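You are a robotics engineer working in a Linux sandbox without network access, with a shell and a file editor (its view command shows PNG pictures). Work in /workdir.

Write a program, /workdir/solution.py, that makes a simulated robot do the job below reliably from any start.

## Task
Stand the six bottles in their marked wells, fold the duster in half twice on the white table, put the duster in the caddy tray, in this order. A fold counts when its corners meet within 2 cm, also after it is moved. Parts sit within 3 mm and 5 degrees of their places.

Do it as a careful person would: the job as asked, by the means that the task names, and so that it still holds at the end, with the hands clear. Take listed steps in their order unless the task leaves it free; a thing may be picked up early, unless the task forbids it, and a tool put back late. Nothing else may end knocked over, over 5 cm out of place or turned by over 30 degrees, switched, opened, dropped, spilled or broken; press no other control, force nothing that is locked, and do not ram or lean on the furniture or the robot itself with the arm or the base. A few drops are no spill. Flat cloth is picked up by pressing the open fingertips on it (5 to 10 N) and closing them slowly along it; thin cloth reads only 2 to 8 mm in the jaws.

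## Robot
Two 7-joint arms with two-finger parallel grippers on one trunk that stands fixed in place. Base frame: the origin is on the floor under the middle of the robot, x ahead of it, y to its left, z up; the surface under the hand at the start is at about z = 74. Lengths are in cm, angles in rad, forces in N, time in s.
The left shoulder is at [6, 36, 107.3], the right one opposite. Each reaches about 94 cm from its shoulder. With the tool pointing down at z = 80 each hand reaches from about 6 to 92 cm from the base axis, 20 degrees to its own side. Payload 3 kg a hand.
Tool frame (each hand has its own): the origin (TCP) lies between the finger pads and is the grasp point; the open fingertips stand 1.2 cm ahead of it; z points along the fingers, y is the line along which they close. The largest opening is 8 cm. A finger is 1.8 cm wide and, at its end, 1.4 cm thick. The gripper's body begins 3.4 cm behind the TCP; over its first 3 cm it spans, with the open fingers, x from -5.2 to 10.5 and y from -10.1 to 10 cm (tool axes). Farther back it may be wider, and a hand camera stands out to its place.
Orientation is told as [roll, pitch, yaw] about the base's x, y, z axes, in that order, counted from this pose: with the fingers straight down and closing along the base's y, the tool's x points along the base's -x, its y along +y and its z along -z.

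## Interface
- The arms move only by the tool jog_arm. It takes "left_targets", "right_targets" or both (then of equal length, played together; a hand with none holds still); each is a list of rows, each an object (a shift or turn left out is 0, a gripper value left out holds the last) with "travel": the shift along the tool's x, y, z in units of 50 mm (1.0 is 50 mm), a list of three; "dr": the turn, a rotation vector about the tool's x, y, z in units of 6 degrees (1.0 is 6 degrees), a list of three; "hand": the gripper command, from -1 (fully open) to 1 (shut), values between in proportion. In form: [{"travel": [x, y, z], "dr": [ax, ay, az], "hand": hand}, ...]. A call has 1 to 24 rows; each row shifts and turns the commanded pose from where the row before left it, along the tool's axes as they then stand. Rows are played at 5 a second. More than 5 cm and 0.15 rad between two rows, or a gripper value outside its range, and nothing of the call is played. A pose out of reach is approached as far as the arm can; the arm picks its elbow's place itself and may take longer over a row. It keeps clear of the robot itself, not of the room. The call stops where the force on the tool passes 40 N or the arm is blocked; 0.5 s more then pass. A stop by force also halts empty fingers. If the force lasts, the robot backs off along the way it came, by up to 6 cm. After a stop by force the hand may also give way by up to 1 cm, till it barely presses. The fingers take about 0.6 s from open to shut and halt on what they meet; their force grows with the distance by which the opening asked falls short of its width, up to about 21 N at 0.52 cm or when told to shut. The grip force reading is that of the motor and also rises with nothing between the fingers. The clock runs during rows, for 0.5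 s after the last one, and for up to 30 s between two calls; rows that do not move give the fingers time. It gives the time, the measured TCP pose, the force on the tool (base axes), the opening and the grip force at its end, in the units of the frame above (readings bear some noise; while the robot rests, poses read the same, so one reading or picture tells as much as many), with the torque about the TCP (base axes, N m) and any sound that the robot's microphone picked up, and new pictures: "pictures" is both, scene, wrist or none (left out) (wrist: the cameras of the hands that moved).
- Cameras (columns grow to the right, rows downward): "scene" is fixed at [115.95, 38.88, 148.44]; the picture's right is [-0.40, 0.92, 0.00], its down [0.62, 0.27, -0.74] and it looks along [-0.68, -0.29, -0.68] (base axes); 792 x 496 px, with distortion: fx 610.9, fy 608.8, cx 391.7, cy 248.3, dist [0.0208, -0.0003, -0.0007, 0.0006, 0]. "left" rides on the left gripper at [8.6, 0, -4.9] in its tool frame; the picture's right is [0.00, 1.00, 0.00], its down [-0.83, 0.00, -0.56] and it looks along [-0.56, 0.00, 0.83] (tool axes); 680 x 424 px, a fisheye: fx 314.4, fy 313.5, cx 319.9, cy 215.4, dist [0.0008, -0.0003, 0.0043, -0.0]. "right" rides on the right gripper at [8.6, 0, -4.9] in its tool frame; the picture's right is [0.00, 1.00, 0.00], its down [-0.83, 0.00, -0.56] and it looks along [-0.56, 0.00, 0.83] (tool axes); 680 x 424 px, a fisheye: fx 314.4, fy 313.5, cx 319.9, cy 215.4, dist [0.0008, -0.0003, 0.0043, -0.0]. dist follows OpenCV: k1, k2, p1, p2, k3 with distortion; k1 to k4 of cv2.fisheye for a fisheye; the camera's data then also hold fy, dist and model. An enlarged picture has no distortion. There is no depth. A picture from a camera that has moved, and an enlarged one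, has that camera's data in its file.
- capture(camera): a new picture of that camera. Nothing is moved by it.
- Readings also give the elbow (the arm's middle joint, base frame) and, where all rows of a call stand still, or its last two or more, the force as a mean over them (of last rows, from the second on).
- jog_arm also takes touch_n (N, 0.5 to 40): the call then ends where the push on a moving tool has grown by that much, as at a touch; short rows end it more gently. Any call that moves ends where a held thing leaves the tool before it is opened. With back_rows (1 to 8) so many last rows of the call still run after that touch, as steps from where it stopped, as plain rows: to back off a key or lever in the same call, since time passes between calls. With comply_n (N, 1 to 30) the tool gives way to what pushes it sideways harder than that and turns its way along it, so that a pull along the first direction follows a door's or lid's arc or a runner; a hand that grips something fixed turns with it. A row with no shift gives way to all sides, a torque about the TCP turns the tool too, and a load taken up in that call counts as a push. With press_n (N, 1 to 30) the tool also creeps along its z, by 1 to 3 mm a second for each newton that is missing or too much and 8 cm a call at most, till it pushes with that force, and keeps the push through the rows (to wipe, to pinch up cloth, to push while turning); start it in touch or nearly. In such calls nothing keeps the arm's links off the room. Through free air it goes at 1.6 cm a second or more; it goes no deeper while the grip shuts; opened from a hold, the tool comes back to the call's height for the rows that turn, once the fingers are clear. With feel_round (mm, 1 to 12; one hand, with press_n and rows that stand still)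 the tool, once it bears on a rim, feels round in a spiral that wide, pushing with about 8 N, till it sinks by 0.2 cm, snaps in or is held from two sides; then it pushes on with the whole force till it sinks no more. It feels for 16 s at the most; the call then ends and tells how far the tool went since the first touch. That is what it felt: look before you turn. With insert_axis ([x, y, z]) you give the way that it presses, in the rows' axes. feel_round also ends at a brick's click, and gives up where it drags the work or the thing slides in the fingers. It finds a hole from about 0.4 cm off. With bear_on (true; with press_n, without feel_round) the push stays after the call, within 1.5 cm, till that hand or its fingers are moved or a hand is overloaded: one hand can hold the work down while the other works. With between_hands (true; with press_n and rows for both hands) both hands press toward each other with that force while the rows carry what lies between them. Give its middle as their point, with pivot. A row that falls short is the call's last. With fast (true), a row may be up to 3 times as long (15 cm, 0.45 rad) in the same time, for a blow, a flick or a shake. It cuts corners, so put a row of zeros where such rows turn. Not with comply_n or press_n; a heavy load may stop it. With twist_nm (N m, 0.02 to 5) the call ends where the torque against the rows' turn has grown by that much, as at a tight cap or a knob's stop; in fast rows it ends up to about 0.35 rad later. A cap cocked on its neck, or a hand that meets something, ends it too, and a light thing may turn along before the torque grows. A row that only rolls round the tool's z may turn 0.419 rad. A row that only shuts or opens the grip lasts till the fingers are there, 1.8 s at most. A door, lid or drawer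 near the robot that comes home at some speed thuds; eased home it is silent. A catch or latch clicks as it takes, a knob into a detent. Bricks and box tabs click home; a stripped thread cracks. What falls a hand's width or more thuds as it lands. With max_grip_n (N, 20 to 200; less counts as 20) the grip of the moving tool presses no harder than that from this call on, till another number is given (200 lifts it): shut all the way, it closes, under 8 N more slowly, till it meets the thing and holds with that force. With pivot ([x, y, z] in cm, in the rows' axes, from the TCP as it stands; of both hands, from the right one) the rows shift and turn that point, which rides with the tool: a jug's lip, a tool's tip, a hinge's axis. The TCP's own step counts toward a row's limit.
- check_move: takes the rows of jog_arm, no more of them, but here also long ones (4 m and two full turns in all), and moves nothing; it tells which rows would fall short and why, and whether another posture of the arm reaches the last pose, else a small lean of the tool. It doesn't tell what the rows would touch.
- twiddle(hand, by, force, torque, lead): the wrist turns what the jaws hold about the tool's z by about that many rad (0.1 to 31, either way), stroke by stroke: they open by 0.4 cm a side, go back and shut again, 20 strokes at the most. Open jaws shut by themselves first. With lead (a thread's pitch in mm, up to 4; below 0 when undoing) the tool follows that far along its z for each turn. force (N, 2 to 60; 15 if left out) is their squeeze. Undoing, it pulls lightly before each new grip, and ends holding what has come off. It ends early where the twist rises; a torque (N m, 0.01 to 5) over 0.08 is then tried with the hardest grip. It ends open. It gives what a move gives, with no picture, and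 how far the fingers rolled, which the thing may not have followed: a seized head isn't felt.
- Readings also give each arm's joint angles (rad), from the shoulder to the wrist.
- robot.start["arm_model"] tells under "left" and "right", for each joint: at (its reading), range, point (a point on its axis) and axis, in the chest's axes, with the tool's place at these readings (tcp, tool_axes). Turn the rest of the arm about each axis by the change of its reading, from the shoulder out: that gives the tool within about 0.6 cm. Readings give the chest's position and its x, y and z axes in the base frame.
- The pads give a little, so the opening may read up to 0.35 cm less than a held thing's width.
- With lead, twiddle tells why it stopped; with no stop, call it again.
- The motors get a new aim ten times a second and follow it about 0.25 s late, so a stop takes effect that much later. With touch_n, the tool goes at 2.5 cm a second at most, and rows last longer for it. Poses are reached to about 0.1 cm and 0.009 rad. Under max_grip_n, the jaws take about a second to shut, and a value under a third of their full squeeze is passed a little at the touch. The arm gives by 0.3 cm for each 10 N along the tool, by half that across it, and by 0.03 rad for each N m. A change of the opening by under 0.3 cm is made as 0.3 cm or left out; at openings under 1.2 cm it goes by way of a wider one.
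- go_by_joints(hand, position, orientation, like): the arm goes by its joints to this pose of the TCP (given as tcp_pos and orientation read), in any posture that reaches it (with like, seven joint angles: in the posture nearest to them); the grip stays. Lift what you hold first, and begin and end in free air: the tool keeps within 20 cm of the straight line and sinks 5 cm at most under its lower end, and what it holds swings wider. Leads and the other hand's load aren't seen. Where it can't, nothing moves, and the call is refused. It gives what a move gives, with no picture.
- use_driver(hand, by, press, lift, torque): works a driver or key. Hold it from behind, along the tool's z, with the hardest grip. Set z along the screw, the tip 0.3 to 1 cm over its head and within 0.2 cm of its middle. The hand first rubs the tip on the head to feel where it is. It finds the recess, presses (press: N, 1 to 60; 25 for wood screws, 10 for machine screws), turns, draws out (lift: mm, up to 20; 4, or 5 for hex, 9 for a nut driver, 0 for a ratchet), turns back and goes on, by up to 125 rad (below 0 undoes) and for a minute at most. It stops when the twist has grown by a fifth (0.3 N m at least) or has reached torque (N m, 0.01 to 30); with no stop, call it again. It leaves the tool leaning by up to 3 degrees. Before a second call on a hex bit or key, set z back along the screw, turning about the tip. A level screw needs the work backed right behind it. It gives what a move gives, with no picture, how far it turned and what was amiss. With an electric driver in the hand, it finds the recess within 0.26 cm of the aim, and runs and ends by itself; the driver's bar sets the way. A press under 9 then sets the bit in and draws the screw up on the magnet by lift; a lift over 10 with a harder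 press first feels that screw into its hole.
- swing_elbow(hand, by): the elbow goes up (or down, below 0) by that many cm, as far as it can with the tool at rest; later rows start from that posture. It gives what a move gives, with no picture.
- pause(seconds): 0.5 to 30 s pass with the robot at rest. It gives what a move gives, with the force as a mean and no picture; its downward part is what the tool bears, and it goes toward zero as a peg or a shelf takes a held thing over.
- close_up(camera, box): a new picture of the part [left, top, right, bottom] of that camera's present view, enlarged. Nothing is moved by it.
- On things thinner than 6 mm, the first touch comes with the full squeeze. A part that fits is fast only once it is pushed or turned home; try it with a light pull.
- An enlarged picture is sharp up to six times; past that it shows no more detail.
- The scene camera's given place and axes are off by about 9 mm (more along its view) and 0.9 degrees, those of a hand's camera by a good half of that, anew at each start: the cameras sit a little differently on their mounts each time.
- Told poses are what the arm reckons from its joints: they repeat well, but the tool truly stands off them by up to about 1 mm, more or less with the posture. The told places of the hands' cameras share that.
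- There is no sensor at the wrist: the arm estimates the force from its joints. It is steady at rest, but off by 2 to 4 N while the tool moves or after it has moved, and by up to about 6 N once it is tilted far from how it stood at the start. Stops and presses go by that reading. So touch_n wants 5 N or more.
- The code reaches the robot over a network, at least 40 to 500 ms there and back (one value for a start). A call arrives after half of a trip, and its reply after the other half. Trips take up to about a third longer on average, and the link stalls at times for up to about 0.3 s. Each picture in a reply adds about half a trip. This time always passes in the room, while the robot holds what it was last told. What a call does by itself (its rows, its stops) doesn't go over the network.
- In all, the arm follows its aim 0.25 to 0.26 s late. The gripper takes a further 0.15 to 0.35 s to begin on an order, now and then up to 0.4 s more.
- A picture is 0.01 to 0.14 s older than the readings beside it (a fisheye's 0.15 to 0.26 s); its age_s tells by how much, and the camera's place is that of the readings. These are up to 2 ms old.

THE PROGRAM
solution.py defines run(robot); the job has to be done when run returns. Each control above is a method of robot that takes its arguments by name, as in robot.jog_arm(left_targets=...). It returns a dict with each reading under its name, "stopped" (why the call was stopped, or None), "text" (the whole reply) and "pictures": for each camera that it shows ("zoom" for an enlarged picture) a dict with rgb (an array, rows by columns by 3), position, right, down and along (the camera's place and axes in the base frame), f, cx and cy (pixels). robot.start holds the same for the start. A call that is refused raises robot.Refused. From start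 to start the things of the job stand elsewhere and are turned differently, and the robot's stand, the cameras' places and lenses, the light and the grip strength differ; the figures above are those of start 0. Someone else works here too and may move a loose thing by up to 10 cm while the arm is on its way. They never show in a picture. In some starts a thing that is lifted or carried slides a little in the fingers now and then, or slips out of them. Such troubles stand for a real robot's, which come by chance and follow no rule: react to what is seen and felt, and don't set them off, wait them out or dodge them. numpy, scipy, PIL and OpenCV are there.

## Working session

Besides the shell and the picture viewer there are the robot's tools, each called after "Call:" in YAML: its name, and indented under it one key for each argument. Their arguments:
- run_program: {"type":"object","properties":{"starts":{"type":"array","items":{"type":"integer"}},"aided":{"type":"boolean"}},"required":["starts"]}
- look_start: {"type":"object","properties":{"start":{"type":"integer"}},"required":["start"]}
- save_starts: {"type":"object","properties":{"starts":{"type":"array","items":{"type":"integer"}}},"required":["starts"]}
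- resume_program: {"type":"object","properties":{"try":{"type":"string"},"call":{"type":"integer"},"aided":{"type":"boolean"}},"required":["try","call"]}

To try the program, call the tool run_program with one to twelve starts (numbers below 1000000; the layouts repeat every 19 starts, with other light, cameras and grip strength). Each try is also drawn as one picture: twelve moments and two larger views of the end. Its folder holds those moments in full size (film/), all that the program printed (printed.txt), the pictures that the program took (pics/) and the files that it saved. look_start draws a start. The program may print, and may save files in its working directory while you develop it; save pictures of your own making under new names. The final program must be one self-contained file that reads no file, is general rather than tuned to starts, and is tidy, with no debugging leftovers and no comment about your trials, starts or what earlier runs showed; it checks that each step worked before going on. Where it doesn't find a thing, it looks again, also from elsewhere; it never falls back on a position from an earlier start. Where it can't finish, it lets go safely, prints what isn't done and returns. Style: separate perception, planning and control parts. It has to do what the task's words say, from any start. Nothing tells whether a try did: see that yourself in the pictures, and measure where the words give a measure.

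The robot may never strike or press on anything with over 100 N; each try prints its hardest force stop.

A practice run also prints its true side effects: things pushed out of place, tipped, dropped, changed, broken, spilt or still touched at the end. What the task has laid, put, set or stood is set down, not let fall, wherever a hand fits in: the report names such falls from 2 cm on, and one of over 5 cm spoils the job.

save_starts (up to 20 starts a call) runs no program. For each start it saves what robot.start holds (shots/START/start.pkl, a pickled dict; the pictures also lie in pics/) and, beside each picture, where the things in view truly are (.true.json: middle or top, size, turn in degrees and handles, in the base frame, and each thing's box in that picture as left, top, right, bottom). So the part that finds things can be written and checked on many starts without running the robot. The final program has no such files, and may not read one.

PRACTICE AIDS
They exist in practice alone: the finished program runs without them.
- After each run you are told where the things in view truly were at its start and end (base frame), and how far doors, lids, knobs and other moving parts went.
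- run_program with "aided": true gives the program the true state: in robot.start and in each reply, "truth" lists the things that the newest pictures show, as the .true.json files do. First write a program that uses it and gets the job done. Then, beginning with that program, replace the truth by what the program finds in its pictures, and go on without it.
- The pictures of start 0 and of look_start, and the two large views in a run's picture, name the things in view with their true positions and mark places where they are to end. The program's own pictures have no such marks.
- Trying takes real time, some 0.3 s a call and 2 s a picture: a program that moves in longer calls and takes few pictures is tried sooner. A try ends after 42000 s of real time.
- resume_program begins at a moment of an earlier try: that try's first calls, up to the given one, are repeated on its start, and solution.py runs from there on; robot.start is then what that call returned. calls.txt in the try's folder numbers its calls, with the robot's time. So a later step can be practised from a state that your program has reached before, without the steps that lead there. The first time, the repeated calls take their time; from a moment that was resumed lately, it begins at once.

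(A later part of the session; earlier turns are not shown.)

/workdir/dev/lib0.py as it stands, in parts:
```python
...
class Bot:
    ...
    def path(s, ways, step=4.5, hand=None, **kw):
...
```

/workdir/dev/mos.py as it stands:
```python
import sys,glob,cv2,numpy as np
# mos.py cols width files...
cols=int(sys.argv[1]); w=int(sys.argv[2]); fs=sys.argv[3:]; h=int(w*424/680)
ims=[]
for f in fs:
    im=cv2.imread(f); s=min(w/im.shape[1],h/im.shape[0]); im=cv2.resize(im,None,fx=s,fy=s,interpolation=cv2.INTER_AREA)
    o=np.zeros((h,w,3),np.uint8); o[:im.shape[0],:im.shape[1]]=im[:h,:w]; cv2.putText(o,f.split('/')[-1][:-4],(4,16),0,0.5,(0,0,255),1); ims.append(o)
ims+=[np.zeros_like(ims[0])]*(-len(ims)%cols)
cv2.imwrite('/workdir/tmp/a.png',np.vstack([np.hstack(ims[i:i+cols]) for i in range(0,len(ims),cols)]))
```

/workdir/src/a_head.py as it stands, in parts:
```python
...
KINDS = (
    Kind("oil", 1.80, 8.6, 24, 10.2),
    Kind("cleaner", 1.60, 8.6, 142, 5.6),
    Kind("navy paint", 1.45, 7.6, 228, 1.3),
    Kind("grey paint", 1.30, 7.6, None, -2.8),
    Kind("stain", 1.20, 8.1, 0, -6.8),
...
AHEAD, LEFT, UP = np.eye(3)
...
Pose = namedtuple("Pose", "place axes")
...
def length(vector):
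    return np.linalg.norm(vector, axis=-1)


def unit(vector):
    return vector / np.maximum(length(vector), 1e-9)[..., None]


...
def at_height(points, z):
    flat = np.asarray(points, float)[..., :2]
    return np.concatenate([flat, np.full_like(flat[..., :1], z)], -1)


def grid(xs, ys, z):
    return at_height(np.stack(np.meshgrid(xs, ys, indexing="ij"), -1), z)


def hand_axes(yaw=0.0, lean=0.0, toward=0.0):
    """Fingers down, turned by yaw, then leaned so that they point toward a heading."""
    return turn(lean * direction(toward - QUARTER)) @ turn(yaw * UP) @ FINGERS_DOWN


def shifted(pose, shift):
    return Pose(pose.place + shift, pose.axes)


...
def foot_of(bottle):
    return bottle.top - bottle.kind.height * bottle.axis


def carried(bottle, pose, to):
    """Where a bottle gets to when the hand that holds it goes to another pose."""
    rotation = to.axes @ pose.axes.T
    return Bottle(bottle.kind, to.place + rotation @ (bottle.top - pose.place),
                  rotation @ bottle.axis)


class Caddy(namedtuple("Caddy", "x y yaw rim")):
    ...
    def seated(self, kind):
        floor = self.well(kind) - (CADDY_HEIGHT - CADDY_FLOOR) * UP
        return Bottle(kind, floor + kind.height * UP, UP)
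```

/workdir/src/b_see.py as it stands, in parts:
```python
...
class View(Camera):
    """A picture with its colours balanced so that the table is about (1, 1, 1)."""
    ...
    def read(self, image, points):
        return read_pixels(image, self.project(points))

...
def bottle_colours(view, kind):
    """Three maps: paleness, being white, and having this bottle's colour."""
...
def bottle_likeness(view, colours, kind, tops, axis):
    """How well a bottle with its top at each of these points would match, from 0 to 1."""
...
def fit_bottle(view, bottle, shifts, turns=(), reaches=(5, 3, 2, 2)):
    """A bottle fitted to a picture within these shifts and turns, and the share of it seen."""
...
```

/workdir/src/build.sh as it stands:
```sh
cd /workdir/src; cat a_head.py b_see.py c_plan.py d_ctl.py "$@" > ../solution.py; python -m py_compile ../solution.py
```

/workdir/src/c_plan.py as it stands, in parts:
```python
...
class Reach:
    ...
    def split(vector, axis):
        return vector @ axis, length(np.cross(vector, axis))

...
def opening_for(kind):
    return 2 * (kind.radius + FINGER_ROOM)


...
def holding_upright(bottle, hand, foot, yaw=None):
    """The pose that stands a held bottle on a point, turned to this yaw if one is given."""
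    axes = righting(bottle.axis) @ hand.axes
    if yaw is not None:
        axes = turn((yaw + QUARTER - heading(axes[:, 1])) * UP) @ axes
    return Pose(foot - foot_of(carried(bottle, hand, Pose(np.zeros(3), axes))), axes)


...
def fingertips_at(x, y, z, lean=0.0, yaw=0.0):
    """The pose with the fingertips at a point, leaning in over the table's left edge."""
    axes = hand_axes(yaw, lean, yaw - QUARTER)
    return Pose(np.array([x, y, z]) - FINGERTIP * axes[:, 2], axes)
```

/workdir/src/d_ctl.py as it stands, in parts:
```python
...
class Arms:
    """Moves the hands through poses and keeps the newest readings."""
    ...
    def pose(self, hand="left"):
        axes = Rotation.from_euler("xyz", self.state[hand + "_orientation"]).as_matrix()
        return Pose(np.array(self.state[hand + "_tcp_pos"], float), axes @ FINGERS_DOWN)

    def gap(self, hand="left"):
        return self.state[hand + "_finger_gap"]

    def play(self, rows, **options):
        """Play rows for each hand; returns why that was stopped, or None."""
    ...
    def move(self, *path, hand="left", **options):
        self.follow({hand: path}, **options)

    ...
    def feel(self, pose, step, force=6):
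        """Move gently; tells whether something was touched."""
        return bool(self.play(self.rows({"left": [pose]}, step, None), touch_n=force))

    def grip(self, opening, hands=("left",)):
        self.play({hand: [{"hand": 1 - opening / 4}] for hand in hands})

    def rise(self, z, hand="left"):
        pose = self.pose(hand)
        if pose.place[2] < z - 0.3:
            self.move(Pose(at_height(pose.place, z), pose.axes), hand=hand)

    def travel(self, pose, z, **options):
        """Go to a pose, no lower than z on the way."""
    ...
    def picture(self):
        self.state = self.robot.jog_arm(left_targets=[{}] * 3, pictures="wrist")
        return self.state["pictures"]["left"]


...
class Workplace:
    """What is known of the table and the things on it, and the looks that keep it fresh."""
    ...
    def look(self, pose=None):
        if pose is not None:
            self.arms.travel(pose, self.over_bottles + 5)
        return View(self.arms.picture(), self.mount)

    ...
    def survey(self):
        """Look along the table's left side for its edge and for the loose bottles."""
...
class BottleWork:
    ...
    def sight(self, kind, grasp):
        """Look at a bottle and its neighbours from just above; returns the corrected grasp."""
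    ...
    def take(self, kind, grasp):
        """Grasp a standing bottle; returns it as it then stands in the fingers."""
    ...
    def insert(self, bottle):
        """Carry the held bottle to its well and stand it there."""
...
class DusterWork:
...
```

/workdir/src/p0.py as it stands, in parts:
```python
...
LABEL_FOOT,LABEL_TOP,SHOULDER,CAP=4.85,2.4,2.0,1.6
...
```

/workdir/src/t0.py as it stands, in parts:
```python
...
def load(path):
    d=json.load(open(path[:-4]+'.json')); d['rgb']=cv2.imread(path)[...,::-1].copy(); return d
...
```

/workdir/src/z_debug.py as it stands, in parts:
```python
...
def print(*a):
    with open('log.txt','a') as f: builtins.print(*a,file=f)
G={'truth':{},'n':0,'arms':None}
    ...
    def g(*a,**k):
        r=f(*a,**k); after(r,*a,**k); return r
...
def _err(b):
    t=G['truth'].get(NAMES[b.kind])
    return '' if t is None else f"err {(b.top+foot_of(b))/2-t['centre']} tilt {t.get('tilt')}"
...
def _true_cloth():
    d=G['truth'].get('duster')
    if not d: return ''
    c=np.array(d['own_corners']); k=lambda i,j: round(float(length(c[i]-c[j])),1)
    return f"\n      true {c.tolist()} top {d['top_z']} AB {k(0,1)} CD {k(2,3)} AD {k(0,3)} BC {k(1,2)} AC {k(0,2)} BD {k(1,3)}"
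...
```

View /workdir/tmp/a.png

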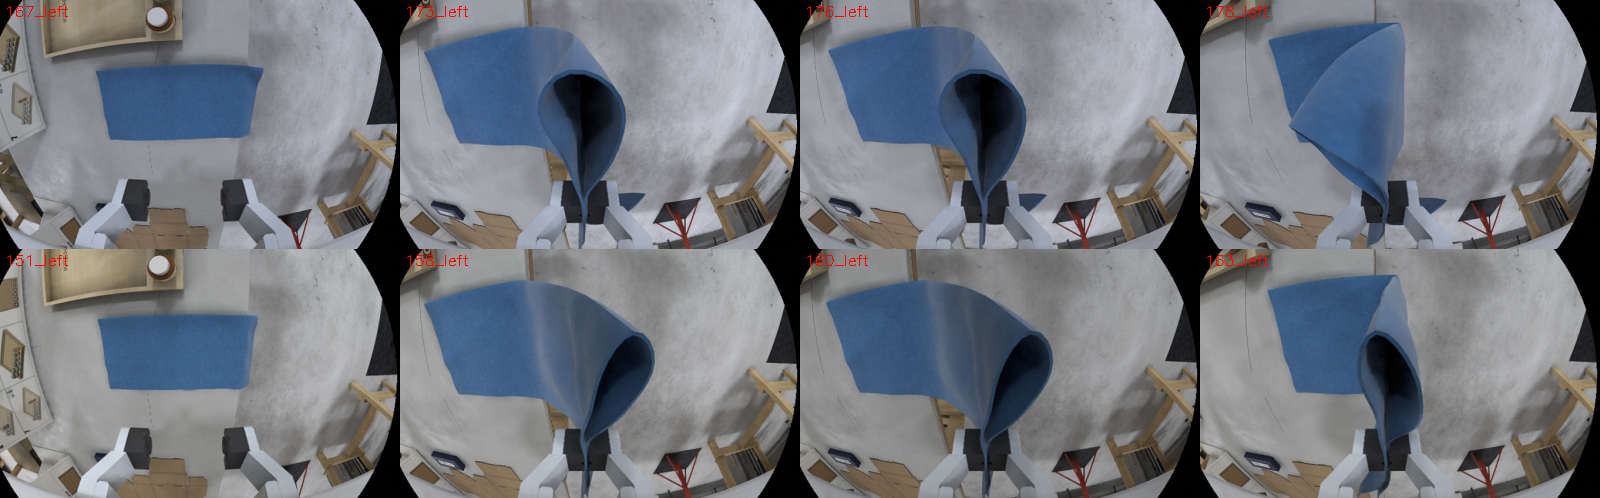

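```bash
cd /workdir; cat > src/x_restore.py <<'E'

def restore(robot,run):
    import re
    txt=open(f'/workdir/runs/{run}/log.txt').read()
    m=re.search(r'mount \[(.*?)\] \[(.*?)\] \[(.*?)\]',txt); a,b,c=(np.array(g.split(),float) for g in m.groups())
    arms=Arms(robot); place=Workplace(arms)
    place.mount=np.r_[a,b/100]; place.caddy=Caddy(*c); place.table=c[3]-3
    place.edge=float(re.findall(r'survey edge (\S+)',txt)[-1])
    return arms,place
E
cat > src/x1.py <<'E'

def _run(robot):
    global GRIP_DEPTH
    arms,place=restore(robot,'032_start22'); place.survey(); work=BottleWork(arms,place)
    for kind,depth in ((KINDS[2],2.1),(KINDS[5],2.8),(KINDS[4],0.6)):
        GRIP_DEPTH=depth
        b=place.loose[kind]; grasp=Pose(b.top-depth*UP,hand_axes())
        grasp=work.sight(kind,grasp); work.check_grip=lambda k:None
        bottle=work.take(kind,grasp); hand=arms.pose()
        well=place.caddy.well(kind); rim=holding_upright(bottle,hand,well,0.0)
        arms.travel(shifted(rim,8*UP+5.5*AHEAD),rim.place[2]+8)
        place.look(); print('lookout',_err(carried(bottle,hand,arms.pose())))
        arms.move(shifted(rim,8*UP),shifted(rim,UP))
        for off in ((0.3,0),(0,0.3),(-0.3,-0.15)):
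            aim=shifted(rim,np.r_[off,0]); arms.move(shifted(aim,0.5*UP),step=1)
            arms.feel(shifted(aim,-0.6*UP),0.2); t=arms.state['time_s']
            place.look()
            arms.play({'left':[{}]*3},press_n=8,feel_round=5)
            print('off',off,'->',arms.pose().place-rim.place,arms.state['time_s']-t,arms.state['text'][:400].split('time_s')[0],arms.state['text'].split('chest axes')[1][60:400])
            place.look(); print('   ',_err(carried(bottle,hand,arms.pose())),G['truth'].get('care caddy',{}).get('centre'),arms.gap())
            last=arms.pose()
            if off[1]>=0: arms.move(Pose(at_height(last.place,rim.place[2]+0.6),last.axes),step=1)
        arms.grip(opening_for(kind)); arms.rise(place.over_bottles); place.seated.add(kind)
E
sh src/build.sh z_debug.py x_restore.py x1.py
```

```text
(no output)
```

Call:
resume_program:
  try: "032_start22"
  call: 12
  aided: true

```text
start 22: the program ran to its end; ended at 273 s after 90 calls; force stops 1, the hardest at 51 N; side effects: none; picture: runs/034_start22/film.png
truly, at the start (base frame, cm): wood oil bottle middle [54.0, 25.2, 78.3], turned -176.0 degrees; door cleaner bottle middle [70.3, 25.5, 78.3], turned -132.0 degrees; navy paint bottle middle [38.7, 28.0, 77.8], turned -74.0 degrees; grey paint bottle middle [88.1, 19.4, 77.8], turned 60.0 degrees; cherry stain bottle middle [62.3, 28.3, 78.0], turned 10.0 degrees; wood glue bottle middle [45.5, 25.8, 78.3], turned -170.0 degrees; duster middle [71.7, 4.5, 74.1], its own corners [[84.8, 20.6, 74.1], [55.6, 17.6, 74.2], [58.4, -11.9, 74.1], [88.0, -8.8, 74.2]], 100% lying open; white table top [84.0, -1.0, 74.0], turned -180.0 degrees; caddy tray top [39.5, 5.8, 74.6], turned -180.0 degrees; care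 caddy middle [39.5, 8.3, 75.5], turned -180.0 degrees; leaflet middle [61.6, -25.3, 87.3], turned -179.0 degrees
truly, at the end (base frame, cm): wood oil bottle middle [54.0, 25.2, 78.3], turned -176.0 degrees; door cleaner bottle middle [70.3, 25.5, 78.3], turned -132.0 degrees; navy paint bottle middle [40.3, 19.0, 78.4], turned -78.0 degrees; grey paint bottle middle [88.1, 19.4, 77.8], turned 60.0 degrees; cherry stain bottle middle [34.7, 18.7, 78.2], turned 94.0 degrees; wood glue bottle middle [28.4, 18.8, 78.9], turned -167.0 degrees; duster middle [71.7, 4.5, 74.1], its own corners [[84.8, 20.6, 74.1], [55.6, 17.6, 74.2], [58.4, -11.9, 74.1], [88.0, -8.8, 74.2]], 100% lying open; white table top [84.0, -1.0, 74.0], turned -180.0 degrees; caddy tray top [39.3, 6.0, 74.6], turned -179.0 degrees; care caddy middle [39.3, 8.4, 75.5], turned -179.0 degrees; leaflet middle [61.6, -25.3, 87.3], turned -179.0 degrees
truly, parts that move: brown mailer right inner wall turns from 90 (shut) to 0 (open) degrees: 0 at the start, 0 to 0 on the way, 0 at the end; brown mailer right wall top turns from 90 (shut) to 0 (open) degrees: 0 at the start, 0 to 0 on the way, 0 at the end; brown mailer right front ear turns from 90 (shut) to 0 (open) degrees: -0 at the start, -0 to -0 on the way, -0 at the end; brown mailer right outer wall turns from 90 (shut) to 0 (open) degrees: -0 at the start, -0 to -0 on the way, -0 at the end
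```

```bash
cd /workdir; cat runs/034_start22/log.txt | grep -v "stop stopped in row" | cut -c1-420 | tail -n +8
```

```text
[42] sight navy paint [38.67 27.9  79.51] yaw 0.0 z [ 0.  0. -1.] err [-0.03 -0.1   0.01] tilt 0
[46]   feel False [ 0.06 -0.04  0.06]
[49] took navy paint [ 0.01 -0.2  -2.03] 2.81 err [ 0.01 -0.16  0.01] tilt 1 [0.49, 0.14, -0.185, 2.892, 0.222, 0.113, 0.087]
lookout err [-0.04 -0.18  0.01] tilt 1
[56]   feel True [ 0.11 -0.09  0.61]
off (0.3, 0) -> [ 0.03 -0.21 -0.26] 18.6  , 1.0]]
    err [-0.27 -0.21 -0.05] tilt 9 [39.5, 8.2, 75.5] 2.81
[80]   feel True [-0.    0.01  0.57]
off (0, 0.3) -> [ 0.13 -0.6  -0.12] 18.5  
    err [-0.16 -0.22 -0.21] tilt 8 [39.5, 8.3, 75.5] 2.81
[103]   feel False [-0.1   0.02  0.03]
off (-0.3, -0.15) -> [-0.36  0.17 -2.6 ] 13.0  
stopped in row 3 (left hand): it sank and bears again, or is held from two sides; the commanded pose is now the measured one
    err [-0.08 -0.22 -0.19] tilt 1 [39.3, 8.5, 75.5] 2.81
[122] sight glue [45.42 25.72 79.81] yaw 0.0 z [ 0.  0. -1.] err [-0.08 -0.08  0.01] tilt 0
[125]   feel False [ 0.07 -0.03 -0.04]
[128] took glue [ 0.04 -0.18 -2.83] 2.05 err [-0.04 -0.21  0.01] tilt 1 [0.463, 0.243, -0.171, 2.677, 0.154, 0.232, 0.143]
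lookout err [-0.01 -0.22  0.02] tilt 1
[136]   feel True [ 0.01 -0.12  0.58]
off (0.3, 0) -> [-0.1  -0.03 -1.76] 15.400000000000006  
    err [-0.02 -0.22 -0.05] tilt 1 [39.3, 8.5, 75.5] 2.05
[156]   feel True [-0.02  0.02  0.56]
off (0, 0.3) -> [-0.03  0.   -1.17] 11.799999999999983  
    err [-0.03 -0.2  -0.05] tilt 2 [39.3, 8.5, 75.5] 2.05
[173]   feel False [ 0.09 -0.01 -0.02]
off (-0.3, -0.15) -> [-0.22 -0.18 -1.4 ] 14.0  
    err [-0.03 -0.17 -0.09] tilt 1 [39.3, 8.5, 75.5] 2.05
[194] sight stain [62.29 28.22 81.51] yaw 0.0 z [ 0.  0. -1.] err [-0.01 -0.08  0.06] tilt 0
[198]   feel False [ 0.08 -0.01  0.05]
[200] took stain [ 0.06 -0.19 -0.6 ] 1.87 err [ 0.02 -0.1  -0.04] tilt 1 [2.396, -0.744, -2.265, 2.082, -0.881, 0.737, 0.712]
lookout err [-0.   -0.15 -0.01] tilt 1
[208]   feel True [ 0.02 -0.06  0.59]
off (0.3, 0) -> [-0.14  0.08 -0.05] 18.5  , 1.0]]
    err [-0.25 -0.22  0.01] tilt 5 [39.3, 8.5, 75.5] 1.87
[231]   feel True [-0.01 -0.11  0.63]
off (0, 0.3) -> [ 0.03 -0.18 -2.36] 13.699999999999989  , 1.0]]
stops so far: 1, the hardest at 51 N
stopped in row 3 (left hand): the force on the tool passed its limit at 51 N (the readings are from after the stop); the commanded pose is now the measured one
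    err [ 0.11 -0.25  0.  ] tilt 2 [39.3, 8.5, 75.5] 1.87
[250]   feel True [-0.05  0.    0.57]
off (-0.3, -0.15) -> [-0.66 -0.58  0.05] 18.400000000000006  so far: 1, the hardest at 51 N
    err [ 0.15 -0.23  0.01] tilt 3 [39.3, 8.4, 75.5] 1.87
```

```bash
cd /workdir; ls src; ls runs/034_start22/pics | grep png | tr '\n' ' '; cat src/t6.py src/t8.py; cd runs/034_start22/pics; python /workdir/dev/mos.py 3 530 $(ls *_left.png | sed -n '5,8p;14,17p;23,26p')
```

```text
a_head.py
b_see.py
build.sh
c_plan.py
d_ctl.py
p0.py
t0.py
t1.py
t2.py
t3.py
t4.py
t5.py
t6.py
t7.py
t8.py
x1.py
x_restore.py
z_debug.py
016_left.png 019_left.png 022_left.png 024_left.png 027_left.png 032_left.png 034_left.png 039_left.png 042_left.png 046_left.png 050_left.png 054_left.png 058_left.png 062_left.png 067_left.png 070_left.png 074_left.png 078_left.png 082_left.png 085_left.png 089_left.png 092_left.png 096_left.png 101_left.png 103_left.png 107_left.png 111_left.png 115_left.png 118_left.png 122_left.png 125_left.png import sys,glob,time,pickle; sys.path.insert(0,'/workdir'); from solution import *
from t0 import load
for run,st in (('030_start7',7),('030_start11',11)):
    pics=[load(f) for f in sorted(glob.glob(f'../runs/{run}/pics/*left.png'))[1:]]
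    t=time.time(); c=find_caddy(View(pics[0],np.zeros(6)),77,KINDS); m,c=calibrate([pics[i] for i in (0,3,4,5)],c); print(m,np.array(c),np.load(f'../tmp/mount_{run}.npy'),time.time()-t)
    vs=[View(p,m) for p in pics[:3]]; print([find_table_edge(v,c.rim-3,c.y+14) for v in vs])
    for k in KINDS: print(find_standing(vs,k,c.rim-3,np.arange(18,102,.2),np.arange(-20,30,.2)))
    print(time.time()-t)
s=pickle.load(open('../shots/0/start.pkl','rb')); r=Reach(s,'left'); print(vars(r))
for x in (80,84,88,92): print(plan_grasp(Bottle(KINDS[1],np.array([x,19,82.6]),UP),np.zeros((0,3)),r))
import sys,glob,time; sys.path.insert(0,'/workdir'); from solution import *
from t0 import load
sys.path.append('../dev'); from lay import things
for run,st in (('030_start7',7),('030_start11',11)):
    pics=[load(f) for f in sorted(glob.glob(f'../runs/{run}/pics/*left.png'))[1:]]
    t=time.time(); c=find_duster(View(pics[7],np.load(f'../tmp/mount_{run}.npy')),74.2); print(c.corners(),c.whole,c.sides(),things(st)['duster']['own_corners'],time.time()-t)
```

View /workdir/tmp/a.png

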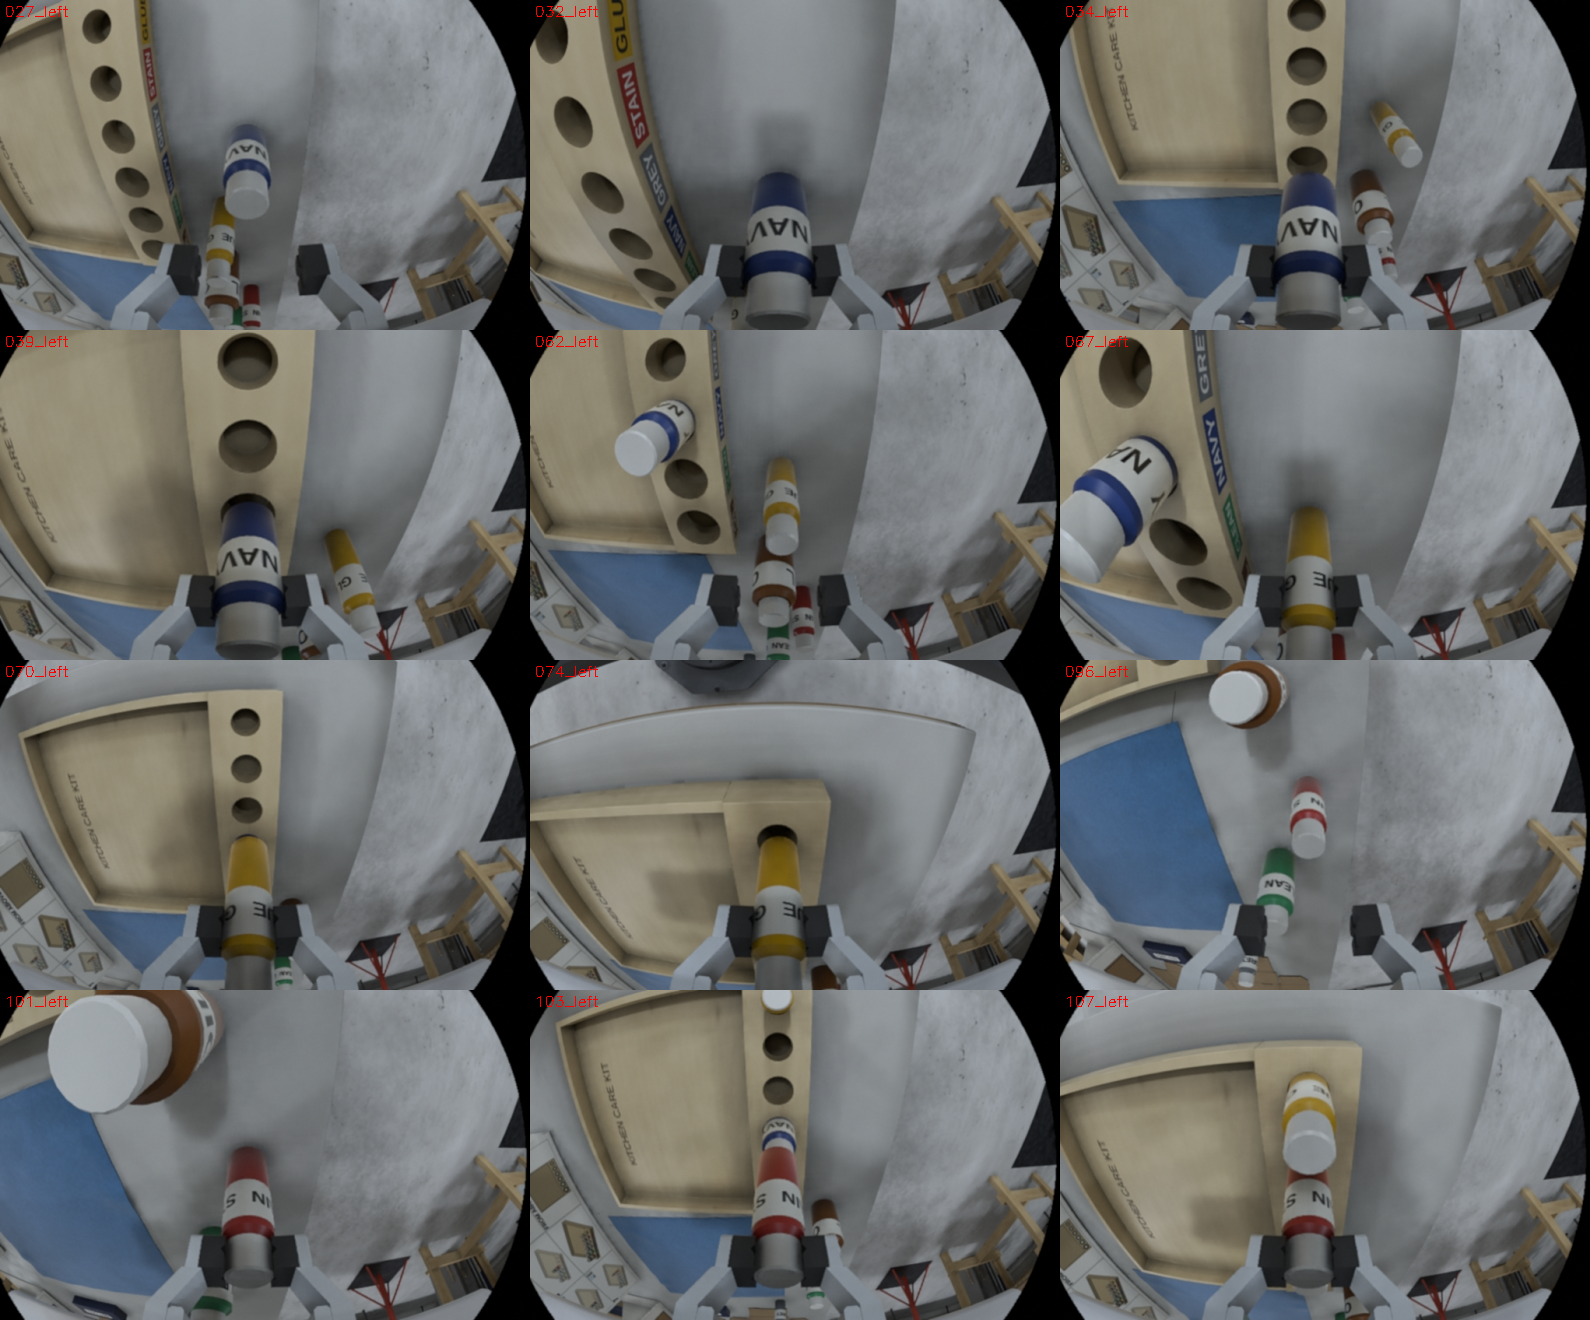

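```bash
cd /workdir/src; cat > t9.py <<'E'
import sys,glob,re; sys.path.insert(0,'/workdir'); import solution as S; from solution import *
from t0 import load
from builtins import print
def mount_of(run):
    m=re.search(r'mount \[(.*?)\] \[(.*?)\]',open(f'../runs/{run}/log.txt').read()); a,b=(np.array(g.split(),float) for g in m.groups()); return np.r_[a,b/100]
def hand_of(p):
    A=np.array([p[k] for k in ('right','down','along')]).T; A=Rotation.from_matrix(A).as_matrix()
    c,s=math.cos(CAMERA_PITCH),math.sin(CAMERA_PITCH)
    T=np.array([[0,1,0],[-c,0,-s],[-s,0,c]]).T; ax=A@T.T
    return Pose(np.array(p['position'])-ax@CAMERA_PLACE,ax)
rings=S.bottle_rings
def full(view,bottle):
    P,D,B=rings(view,bottle); kind,top,axis=bottle
    front=view.place-top; front=front-(front@axis)*axis; a=math.acos(kind.radius/length(front)); front=unit(front); side=np.cross(axis,front)
    ang=np.linspace(-1.15,1.15,21)[:,None]; out=np.cos(ang)*front+np.sin(ang)*side
    P=[P,foot_of(bottle)+kind.radius*out]; D=[D,np.cross(axis,out)]; B=[B,-axis+0*out]
    d=np.linspace(LABEL_FOOT+0.3,kind.height-0.2,12)[:,None]
    for s in (1,-1):
        o=math.cos(a)*front+s*math.sin(a)*side+0*d
        P.append(top-d*axis+kind.radius*o); D.append(axis+0*d); B.append(o)
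    return np.vstack(P),np.vstack(D),np.vstack(B)
if __name__=='__main__':
  tiles=[]
  for run in sys.argv[1:]:
    m=mount_of(run)
    for f in sorted(glob.glob(f'../runs/{run}/pics/*left.png'))[9:]:
        p=load(f); h=hand_of(p)
        if h.axes[2,2]>-0.99 or not(h.place[2]<82 or 90<h.place[2]<93): continue
        v=View(p,m); best=None
        for k in KINDS:
            S.bottle_rings=rings
            e=Bottle(k,h.place+1.8*UP,UP); across,closing,along=h.axes.T
            if bottle_likeness(v,bottle_colours(v,k),k,e.top+grid(np.arange(-.4,.41,.1),np.arange(-.4,.41,.1),0).reshape(-1,3),UP).max()<0.3: continue
            b,s=fit_bottle(v,e,[across,closing],[0.2*closing,0.05*across],(10,6,4,2,2))
            if s>0.6 and (best is None or s>best[2]): best=(k,b,s,e)
        if best is None: continue
        k,b,s,e=best; out=f'{f[-12:-9]} {k.name[:5]:5} z{h.place[2]:.0f} '
        for model,sh in ((rings,[across,closing]),(full,[across,closing]),(full,[across,closing,along])):
            S.bottle_rings=model; b,s=fit_bottle(v,e,sh,[0.2*closing,0.05*across],(10,6,4,2,2))
            out+=f' | {s:.2f} top{(b.top-e.top)[:2]} foot{foot_of(b)-foot_of(e)}'
        print(out)
E
python t9.py 032_start22 032_start28 | cut -c1-170
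```

```text
032 navy  z80  | 0.98 top[-0.11 -0.09] foot[-0.   -0.05  0.  ] | 0.58 top[-0.13 -0.09] foot[ 0.1  -0.04  0.  ] | 0.63 top[-0.16 -0.09] foot[ 0.09 -0.03  0.03]
034 navy  z90  | 0.95 top[-0.12 -0.08] foot[ 0.01 -0.06  0.  ] | 0.64 top[-0.12 -0.07] foot[ 0.01 -0.1   0.  ] | 0.64 top[ 0.16 -0.08] foot[ 0.07 -0.08 -0.2 ]
049 glue  z81  | 0.98 top[ 0.03 -0.19] foot[0.09 0.21 0.01] | 0.70 top[ 0.02 -0.17] foot[0.15 0.1  0.  ] | 0.72 top[-0.12 -0.18] foot[0.12 0.16 0.09]
052 glue  z91  | 0.98 top[ 0.03 -0.19] foot[0.07 0.22 0.01] | 0.68 top[ 0.02 -0.17] foot[0.15 0.07 0.  ] | 0.68 top[-0.02 -0.17] foot[0.13 0.07 0.03]
083 glue  z91  | 0.98 top[ 0.14 -0.18] foot[-0.07  0.18  0.01] | 0.70 top[ 0.13 -0.16] foot[0.03 0.03 0.  ] | 0.69 top[ 0.03 -0.16] foot[0.   0.02 0.06]
113 glue  z91  | 1.00 top[ 0.28 -0.18] foot[-0.3   0.16  0.02] | 0.68 top[ 0.27 -0.16] foot[-0.21  0.03  0.01] | 0.64 top[-0.13 -0.18] foot[-0.26  0.18  0.24]
152 oil   z81  | 0.84 top[ 0.05 -0.09] foot[ 0.02 -0.05  0.  ] | 0.65 top[ 0.05 -0.09] foot[ 0.13 -0.03  0.  ] | 0.70 top[-0.05 -0.09] foot[ 0.09 -0.03  0.07]
154 oil   z91  | 0.90 top[ 0.05 -0.08] foot[ 0.03 -0.05  0.  ] | 0.59 top[ 0.05 -0.09] foot[ 0.13 -0.07  0.  ] | 0.60 top[-0.04 -0.08] foot[ 0.1  -0.07  0.06]
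168 stain z80  | 0.98 top[ 0.09 -0.13] foot[0.05 0.06 0.  ] | 0.59 top[ 0.08 -0.13] foot[0.18 0.07 0.  ] | 0.70 top[-0.2  -0.13] foot[0.07 0.07 0.19]
170 stain z91  | 0.98 top[ 0.09 -0.13] foot[0.04 0.06 0.  ] | 0.61 top[ 0.09 -0.13] foot[0.05 0.07 0.  ] | 0.60 top[ 0.37 -0.12] foot[ 0.1   0.03 -0.17]
185 clean z81  | 0.89 top[ 0.   -0.09] foot[ 0.06 -0.05  0.  ] | 0.65 top[-0.   -0.09] foot[ 0.14 -0.03  0.  ] | 0.66 top[-0.06 -0.09] foot[ 0.11 -0.04  0.04]
187 clean z91  | 0.90 top[-0.   -0.08] foot[ 0.08 -0.07  0.  ] | 0.65 top[-0.01 -0.08] foot[ 0.17 -0.09  0.  ] | 0.67 top[-0.06 -0.08] foot[ 0.15 -0.09  0.04]
215 grey  z80  | 1.00 top[-0.01 -0.11] foot[0.01 0.01 0.  ] | 0.63 top[-0.02 -0.11] foot[0.09 0.05 0.  ] | 0.71 top[-0.35 -0.11] foot[-0.02  0.01  0.23]
217 grey  z90  | 1.00 top[-0.02 -0.11] foot[ 0.03 -0.01  0.  ] | 0.69 top[-0.03 -0.09] foot[ 0.06 -0.09  0.  ] | 0.69 top[-0.07 -0.09] foot[ 0.04 -0.08  0.03]
032 navy  z80  | 1.00 top[ 0.17 -0.02] foot[0.05 0.02 0.  ] | 0.58 top[ 0.15 -0.02] foot[0.2 0.  0. ] | 0.73 top[-0.21 -0.02] foot[0.04 0.01 0.27]
035 navy  z90  | 0.97 top[ 0.17 -0.02] foot[0.04 0.01 0.  ] | 0.56 top[ 0.17 -0.02] foot[0.04 0.01 0.  ] | 0.56 top[ 0.09 -0.02] foot[0.03 0.01 0.06]
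069 navy  z90  | 0.97 top[ 0.34 -0.03] foot[-0.27  0.03  0.02] | 0.59 top[ 0.34 -0.03] foot[-0.26  0.01  0.02] | 0.60 top[ 0.26 -0.03] foot[-0.26 -0.    0.07]
085 glue  z81  | 0.98 top[ 0.14 -0.09] foot[0.05 0.19 0.  ] | 0.70 top[ 0.13 -0.07] foot[0.11 0.09 0.  ] | 0.70 top[-0.17 -0.08] foot[0.05 0.16 0.2 ]
088 glue  z91  | 0.92 top[-0.42 -0.02] foot[-0.06  0.04  0.  ] | 0.54 top[-0.44 -0.  ] foot[ 0.03 -0.08  0.01] | 0.60 top[-0.1 -0. ] foot[ 0.1  -0.12 -0.24]
104 clean z81  | 0.94 top[ 0.18 -0.03] foot[0.06 0.02 0.  ] | 0.59 top[ 0.18 -0.03] foot[0.17 0.04 0.  ] | 0.66 top[-0.   -0.04] foot[0.11 0.04 0.13]
106 clean z91  | 0.95 top[ 0.19 -0.03] foot[0.05 0.02 0.  ] | 0.66 top[ 0.18 -0.02] foot[ 0.14 -0.02  0.  ] | 0.65 top[-0.02 -0.02] foot[ 0.09 -0.01  0.15]
127 oil   z81  | 0.94 top[ 0.08 -0.04] foot[-0.01  0.06  0.  ] | 0.64 top[ 0.07 -0.04] foot[0.09 0.07 0.  ] | 0.69 top[-0.06 -0.04] foot[0.05 0.07 0.1 ]
130 oil   z91  | 0.92 top[ 0.08 -0.03] foot[-0.01  0.05  0.  ] | 0.69 top[ 0.07 -0.03] foot[0.1  0.03 0.  ] | 0.69 top[-0.06 -0.03] foot[0.05 0.02 0.1 ]
145 stain z80  | 1.00 top[ 0.17 -0.04] foot[0.02 0.08 0.  ] | 0.61 top[ 0.16 -0.04] foot[0.16 0.06 0.  ] | 0.74 top[-0.23 -0.04] foot[0.   0.07 0.28]
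147 stain z91  | 0.98 top[ 0.17 -0.05] foot[0.01 0.08 0.  ] | 0.58 top[ 0.17 -0.02] foot[ 0.02 -0.11  0.  ] | 0.59 top[ 0.49 -0.02] foot[-0.2  -0.14 -0.18]
168 grey  z80  | 1.00 top[ 0.2  -0.02] foot[0.06 0.01 0.  ] | 0.60 top[ 0.19 -0.04] foot[0.11 0.08 0.  ] | 0.68 top[-0.32 -0.02] foot[-0.02  0.02  0.36]
170 grey  z90  | 0.84 top[-0.73 -0.01] foot[-0.26  0.    0.01] | 0.58 top[-0.73 -0.01] foot[-0.26 -0.    0.01] | 0.64 top[-0.41 -0.01] foot[-0.13 -0.   -0.26]
```

```bash
cd /workdir; grep -H "survey edge" runs/032_start*/log.txt | cut -c1-60 | awk '!s[$1]++' | tr '\n' ';' | head -c 900; echo; tail -14 runs/032_start37/calls.txt | tr '\n' ';'; cat > src/x2.py <<'E'

def _zoom(robot,arms,name,at,size=60):
    p=robot.start['pictures'].get('scene') or robot.capture(camera='scene')['pictures']['scene']
    l=(np.array(at)-p['position'])@np.array([p['right'],p['down'],p['along']]).T; u,v=p['cx']+p['f']*l[0]/l[2],p['cy']+p['f']*l[1]/l[2]
    robot.close_up(camera='scene',box=[int(u-size*1.3),int(v-size*.8),int(u+size*1.3),int(v+size*.8)])
def _run(robot):
    arms,place=restore(robot,'032_start37'); w=DusterWork(arms,place); table,edge=place.table,place.edge
    x,y=63.75,edge+0.2
    arms.travel(fingertips_at(x, edge + 8, table + 14, 0.8), table + 14, opening=7)
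    arms.move(fingertips_at(x, edge + 6, table + 0.1, 1.3)); arms.picture()
    arms.move(fingertips_at(x, y, table + 0.1, 1.3), step=1.5); arms.picture()
    for g in (4,2.5,0):
        arms.grip(g); arms.picture(); print(g,arms.gap(),arms.pose().place,arms.state['left_force'])
    arms.move(fingertips_at(x, edge + 0.5, table + 4, 1.1),step=2.5); arms.picture(); print(arms.gap(),_true_cloth())
    arms.move(fingertips_at(x, edge, table + 11, 0.4),fingertips_at(x, edge - 2, table + 17), step=2.5); arms.picture(); print(arms.gap(),_true_cloth())
    _zoom(robot,arms,'a',[x,edge-2,table+11],70)
E
sh src/build.sh z_debug.py x_restore.py x2.py
```

```text
runs/032_start21/log.txt:[36] survey edge 18.105884444855583;runs/032_start22/log.txt:[38] survey edge 32.95982738635958 ;runs/032_start24/log.txt:[36] survey edge 37.98640613980195 ;runs/032_start24/log.txt:[70] survey edge 37.98640613980209 ;runs/032_start24/log.txt:[159] survey edge 37.98640613980223;runs/032_start24/log.txt:[270] survey edge 37.98640613980238;runs/032_start24/log.txt:[290] survey edge 37.98640613980252;runs/032_start24/log.txt:[310] survey edge 37.98640613980266;runs/032_start24/log.txt:[329] survey edge 37.9864061398028 ;runs/032_start24/log.txt:[348] survey edge 37.98640613980294;runs/032_start24/log.txt:[367] survey edge 37.98640613980309;runs/032_start24/log.txt:[388] survey edge 37.98640613980323;runs/032_start24/log.txt:[406] survey edge 37.98640613980337;runs/032_start24/log.txt:[425] survey edge 37.98640613980351;runs/032_start24/log.txt:[446] survey edge 37.
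153 282.8 s jog_arm;154 284.1 s jog_arm;155 285.3 s jog_arm;156 287.6 s jog_arm;157 289.3 s jog_arm;158 290.7 s jog_arm;159 292.4 s jog_arm;160 295.4 s jog_arm;161 298.5 s jog_arm;162 303.4 s jog_arm;163 304.8 s jog_arm;164 306.7 s jog_arm;165 309.8 s jog_arm;166 311.1 s jog_arm;
```

Call:
resume_program:
  try: "032_start37"
  call: 155
  aided: true

```text
start 37: the program ran to its end; ended at 308 s after 17 calls; force stops 0; side effects: care cloth is still touched; picture: runs/035_start37/film.png
truly, at the start (base frame, cm): wood oil bottle middle [35.3, 22.8, 78.3], turned -145.0 degrees; door cleaner bottle middle [89.7, 25.4, 78.3], turned -65.0 degrees; navy paint bottle middle [66.8, 18.6, 77.8], turned 5.0 degrees; grey paint bottle middle [76.2, 19.0, 77.8], turned 108.0 degrees; cherry stain bottle middle [60.0, 20.1, 78.0], turned -67.0 degrees; wood glue bottle middle [47.2, 23.8, 78.3], turned -175.0 degrees; duster middle [71.3, -0.2, 74.1], its own corners [[83.2, 16.8, 74.1], [54.4, 11.8, 74.2], [59.2, -17.5, 74.1], [88.5, -12.4, 74.2]], 100% lying open; white table top [84.0, -6.0, 74.0], turned -180.0 degrees; caddy tray top [39.5, 0.9, 74.6], turned -180.0 degrees; leaflet middle [57.0, -27.1, 87.3], turned 175.0 degrees; care caddy middle [39.5, 3.3, 75.5], turned -180.0 degrees
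truly, at the end (base frame, cm): wood oil bottle middle [49.6, 13.9, 78.9], turned -146.0 degrees; door cleaner bottle middle [45.1, 13.9, 78.9], turned -64.0 degrees; navy paint bottle middle [40.8, 13.9, 78.4], turned 5.0 degrees; grey paint bottle middle [36.7, 13.8, 78.4], turned 105.0 degrees; cherry stain bottle middle [32.8, 13.9, 78.6], turned -98.0 degrees; wood glue bottle middle [28.7, 13.9, 78.9], turned -175.0 degrees; duster middle [63.3, 25.8, 85.5], its own corners [[68.5, 25.1, 77.1], [67.6, 24.6, 78.2], [69.4, 28.3, 78.0], [68.7, 27.0, 77.2]], 9% lying open; white table top [84.0, -6.0, 74.0], turned -180.0 degrees; caddy tray top [39.5, 0.9, 74.6], turned -180.0 degrees; leaflet middle [57.0, -27.1, 87.3], turned 175.0 degrees; care caddy middle [39.5, 3.3, 75.5], turned -180.0 degrees; brown mailer right inner wall middle [96.8, 11.2, 74.1], turned to 0.0 degrees (shut 90.0, open 0.0); brown mailer right wall top middle [100.5, 11.2, 74.1], turned to 0.0 degrees (shut 90.0, open 0.0)
truly, parts that move: brown mailer right inner wall turns from 90 (shut) to 0 (open) degrees: 0 at the start, 0 to 0 on the way, 0 at the end; brown mailer right wall top turns from 90 (shut) to 0 (open) degrees: 0 at the start, 0 to 0 on the way, 0 at the end; brown mailer right front ear turns from 90 (shut) to 0 (open) degrees: -0 at the start, -0 to -0 on the way, -0 at the end; brown mailer right outer wall turns from 90 (shut) to 0 (open) degrees: -0 at the start, -0 to -0 on the way, -0 at the end; brown mailer right back ear turns from 90 (shut) to 0 (open) degrees: 0 at the start, 0 to 0 on the way, 0 at the end; brown mailer front wall turns from 90 (shut) to 0 (open) degrees: 0 at the start, 0 to 0 on the way, 0 at the end; brown mailer right lid wing turns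 from 90 (shut) to 0 (open) degrees: 0 at the start, 0 to 0 on the way, 0 at the end
```

```bash
cd /workdir; grep "survey edge" runs/032_start{37,26}/log.txt | cut -c1-70; d=$(ls -d runs/*_start37 | tail -1); cat $d/log.txt; python dev/mos.py 3 530 $(ls $d/pics/*.png)
```

```text
runs/032_start37/log.txt:[38] survey edge 27.980817914258925 [0.22, 0.
runs/032_start26/log.txt:[36] survey edge 23.12084639301735 [0.311, 0.
4 3.96 [63.79 29.38 74.46] [0.6, -0.4, -1.2]
2.5 2.48 [63.79 29.38 74.46] [0.6, -0.4, -1.1]
0 1.25 [63.79 29.38 74.45] [0.6, -0.4, -1.1]
0.4 
      true [[69.9, 17.0, 74.5], [69.3, 18.2, 74.8], [70.4, 17.5, 74.1], [70.6, 17.6, 74.2]] top 79.5 AB 1.4 CD 0.2 AD 1.0 BC 1.5 AC 0.8 BD 1.6
0.36 
      true [[68.5, 25.0, 77.1], [67.6, 24.5, 78.2], [69.4, 28.1, 77.9], [68.7, 26.8, 77.2]] top 92.9 AB 1.5 CD 1.6 AD 1.8 BC 4.0 AC 3.3 BD 2.7
```

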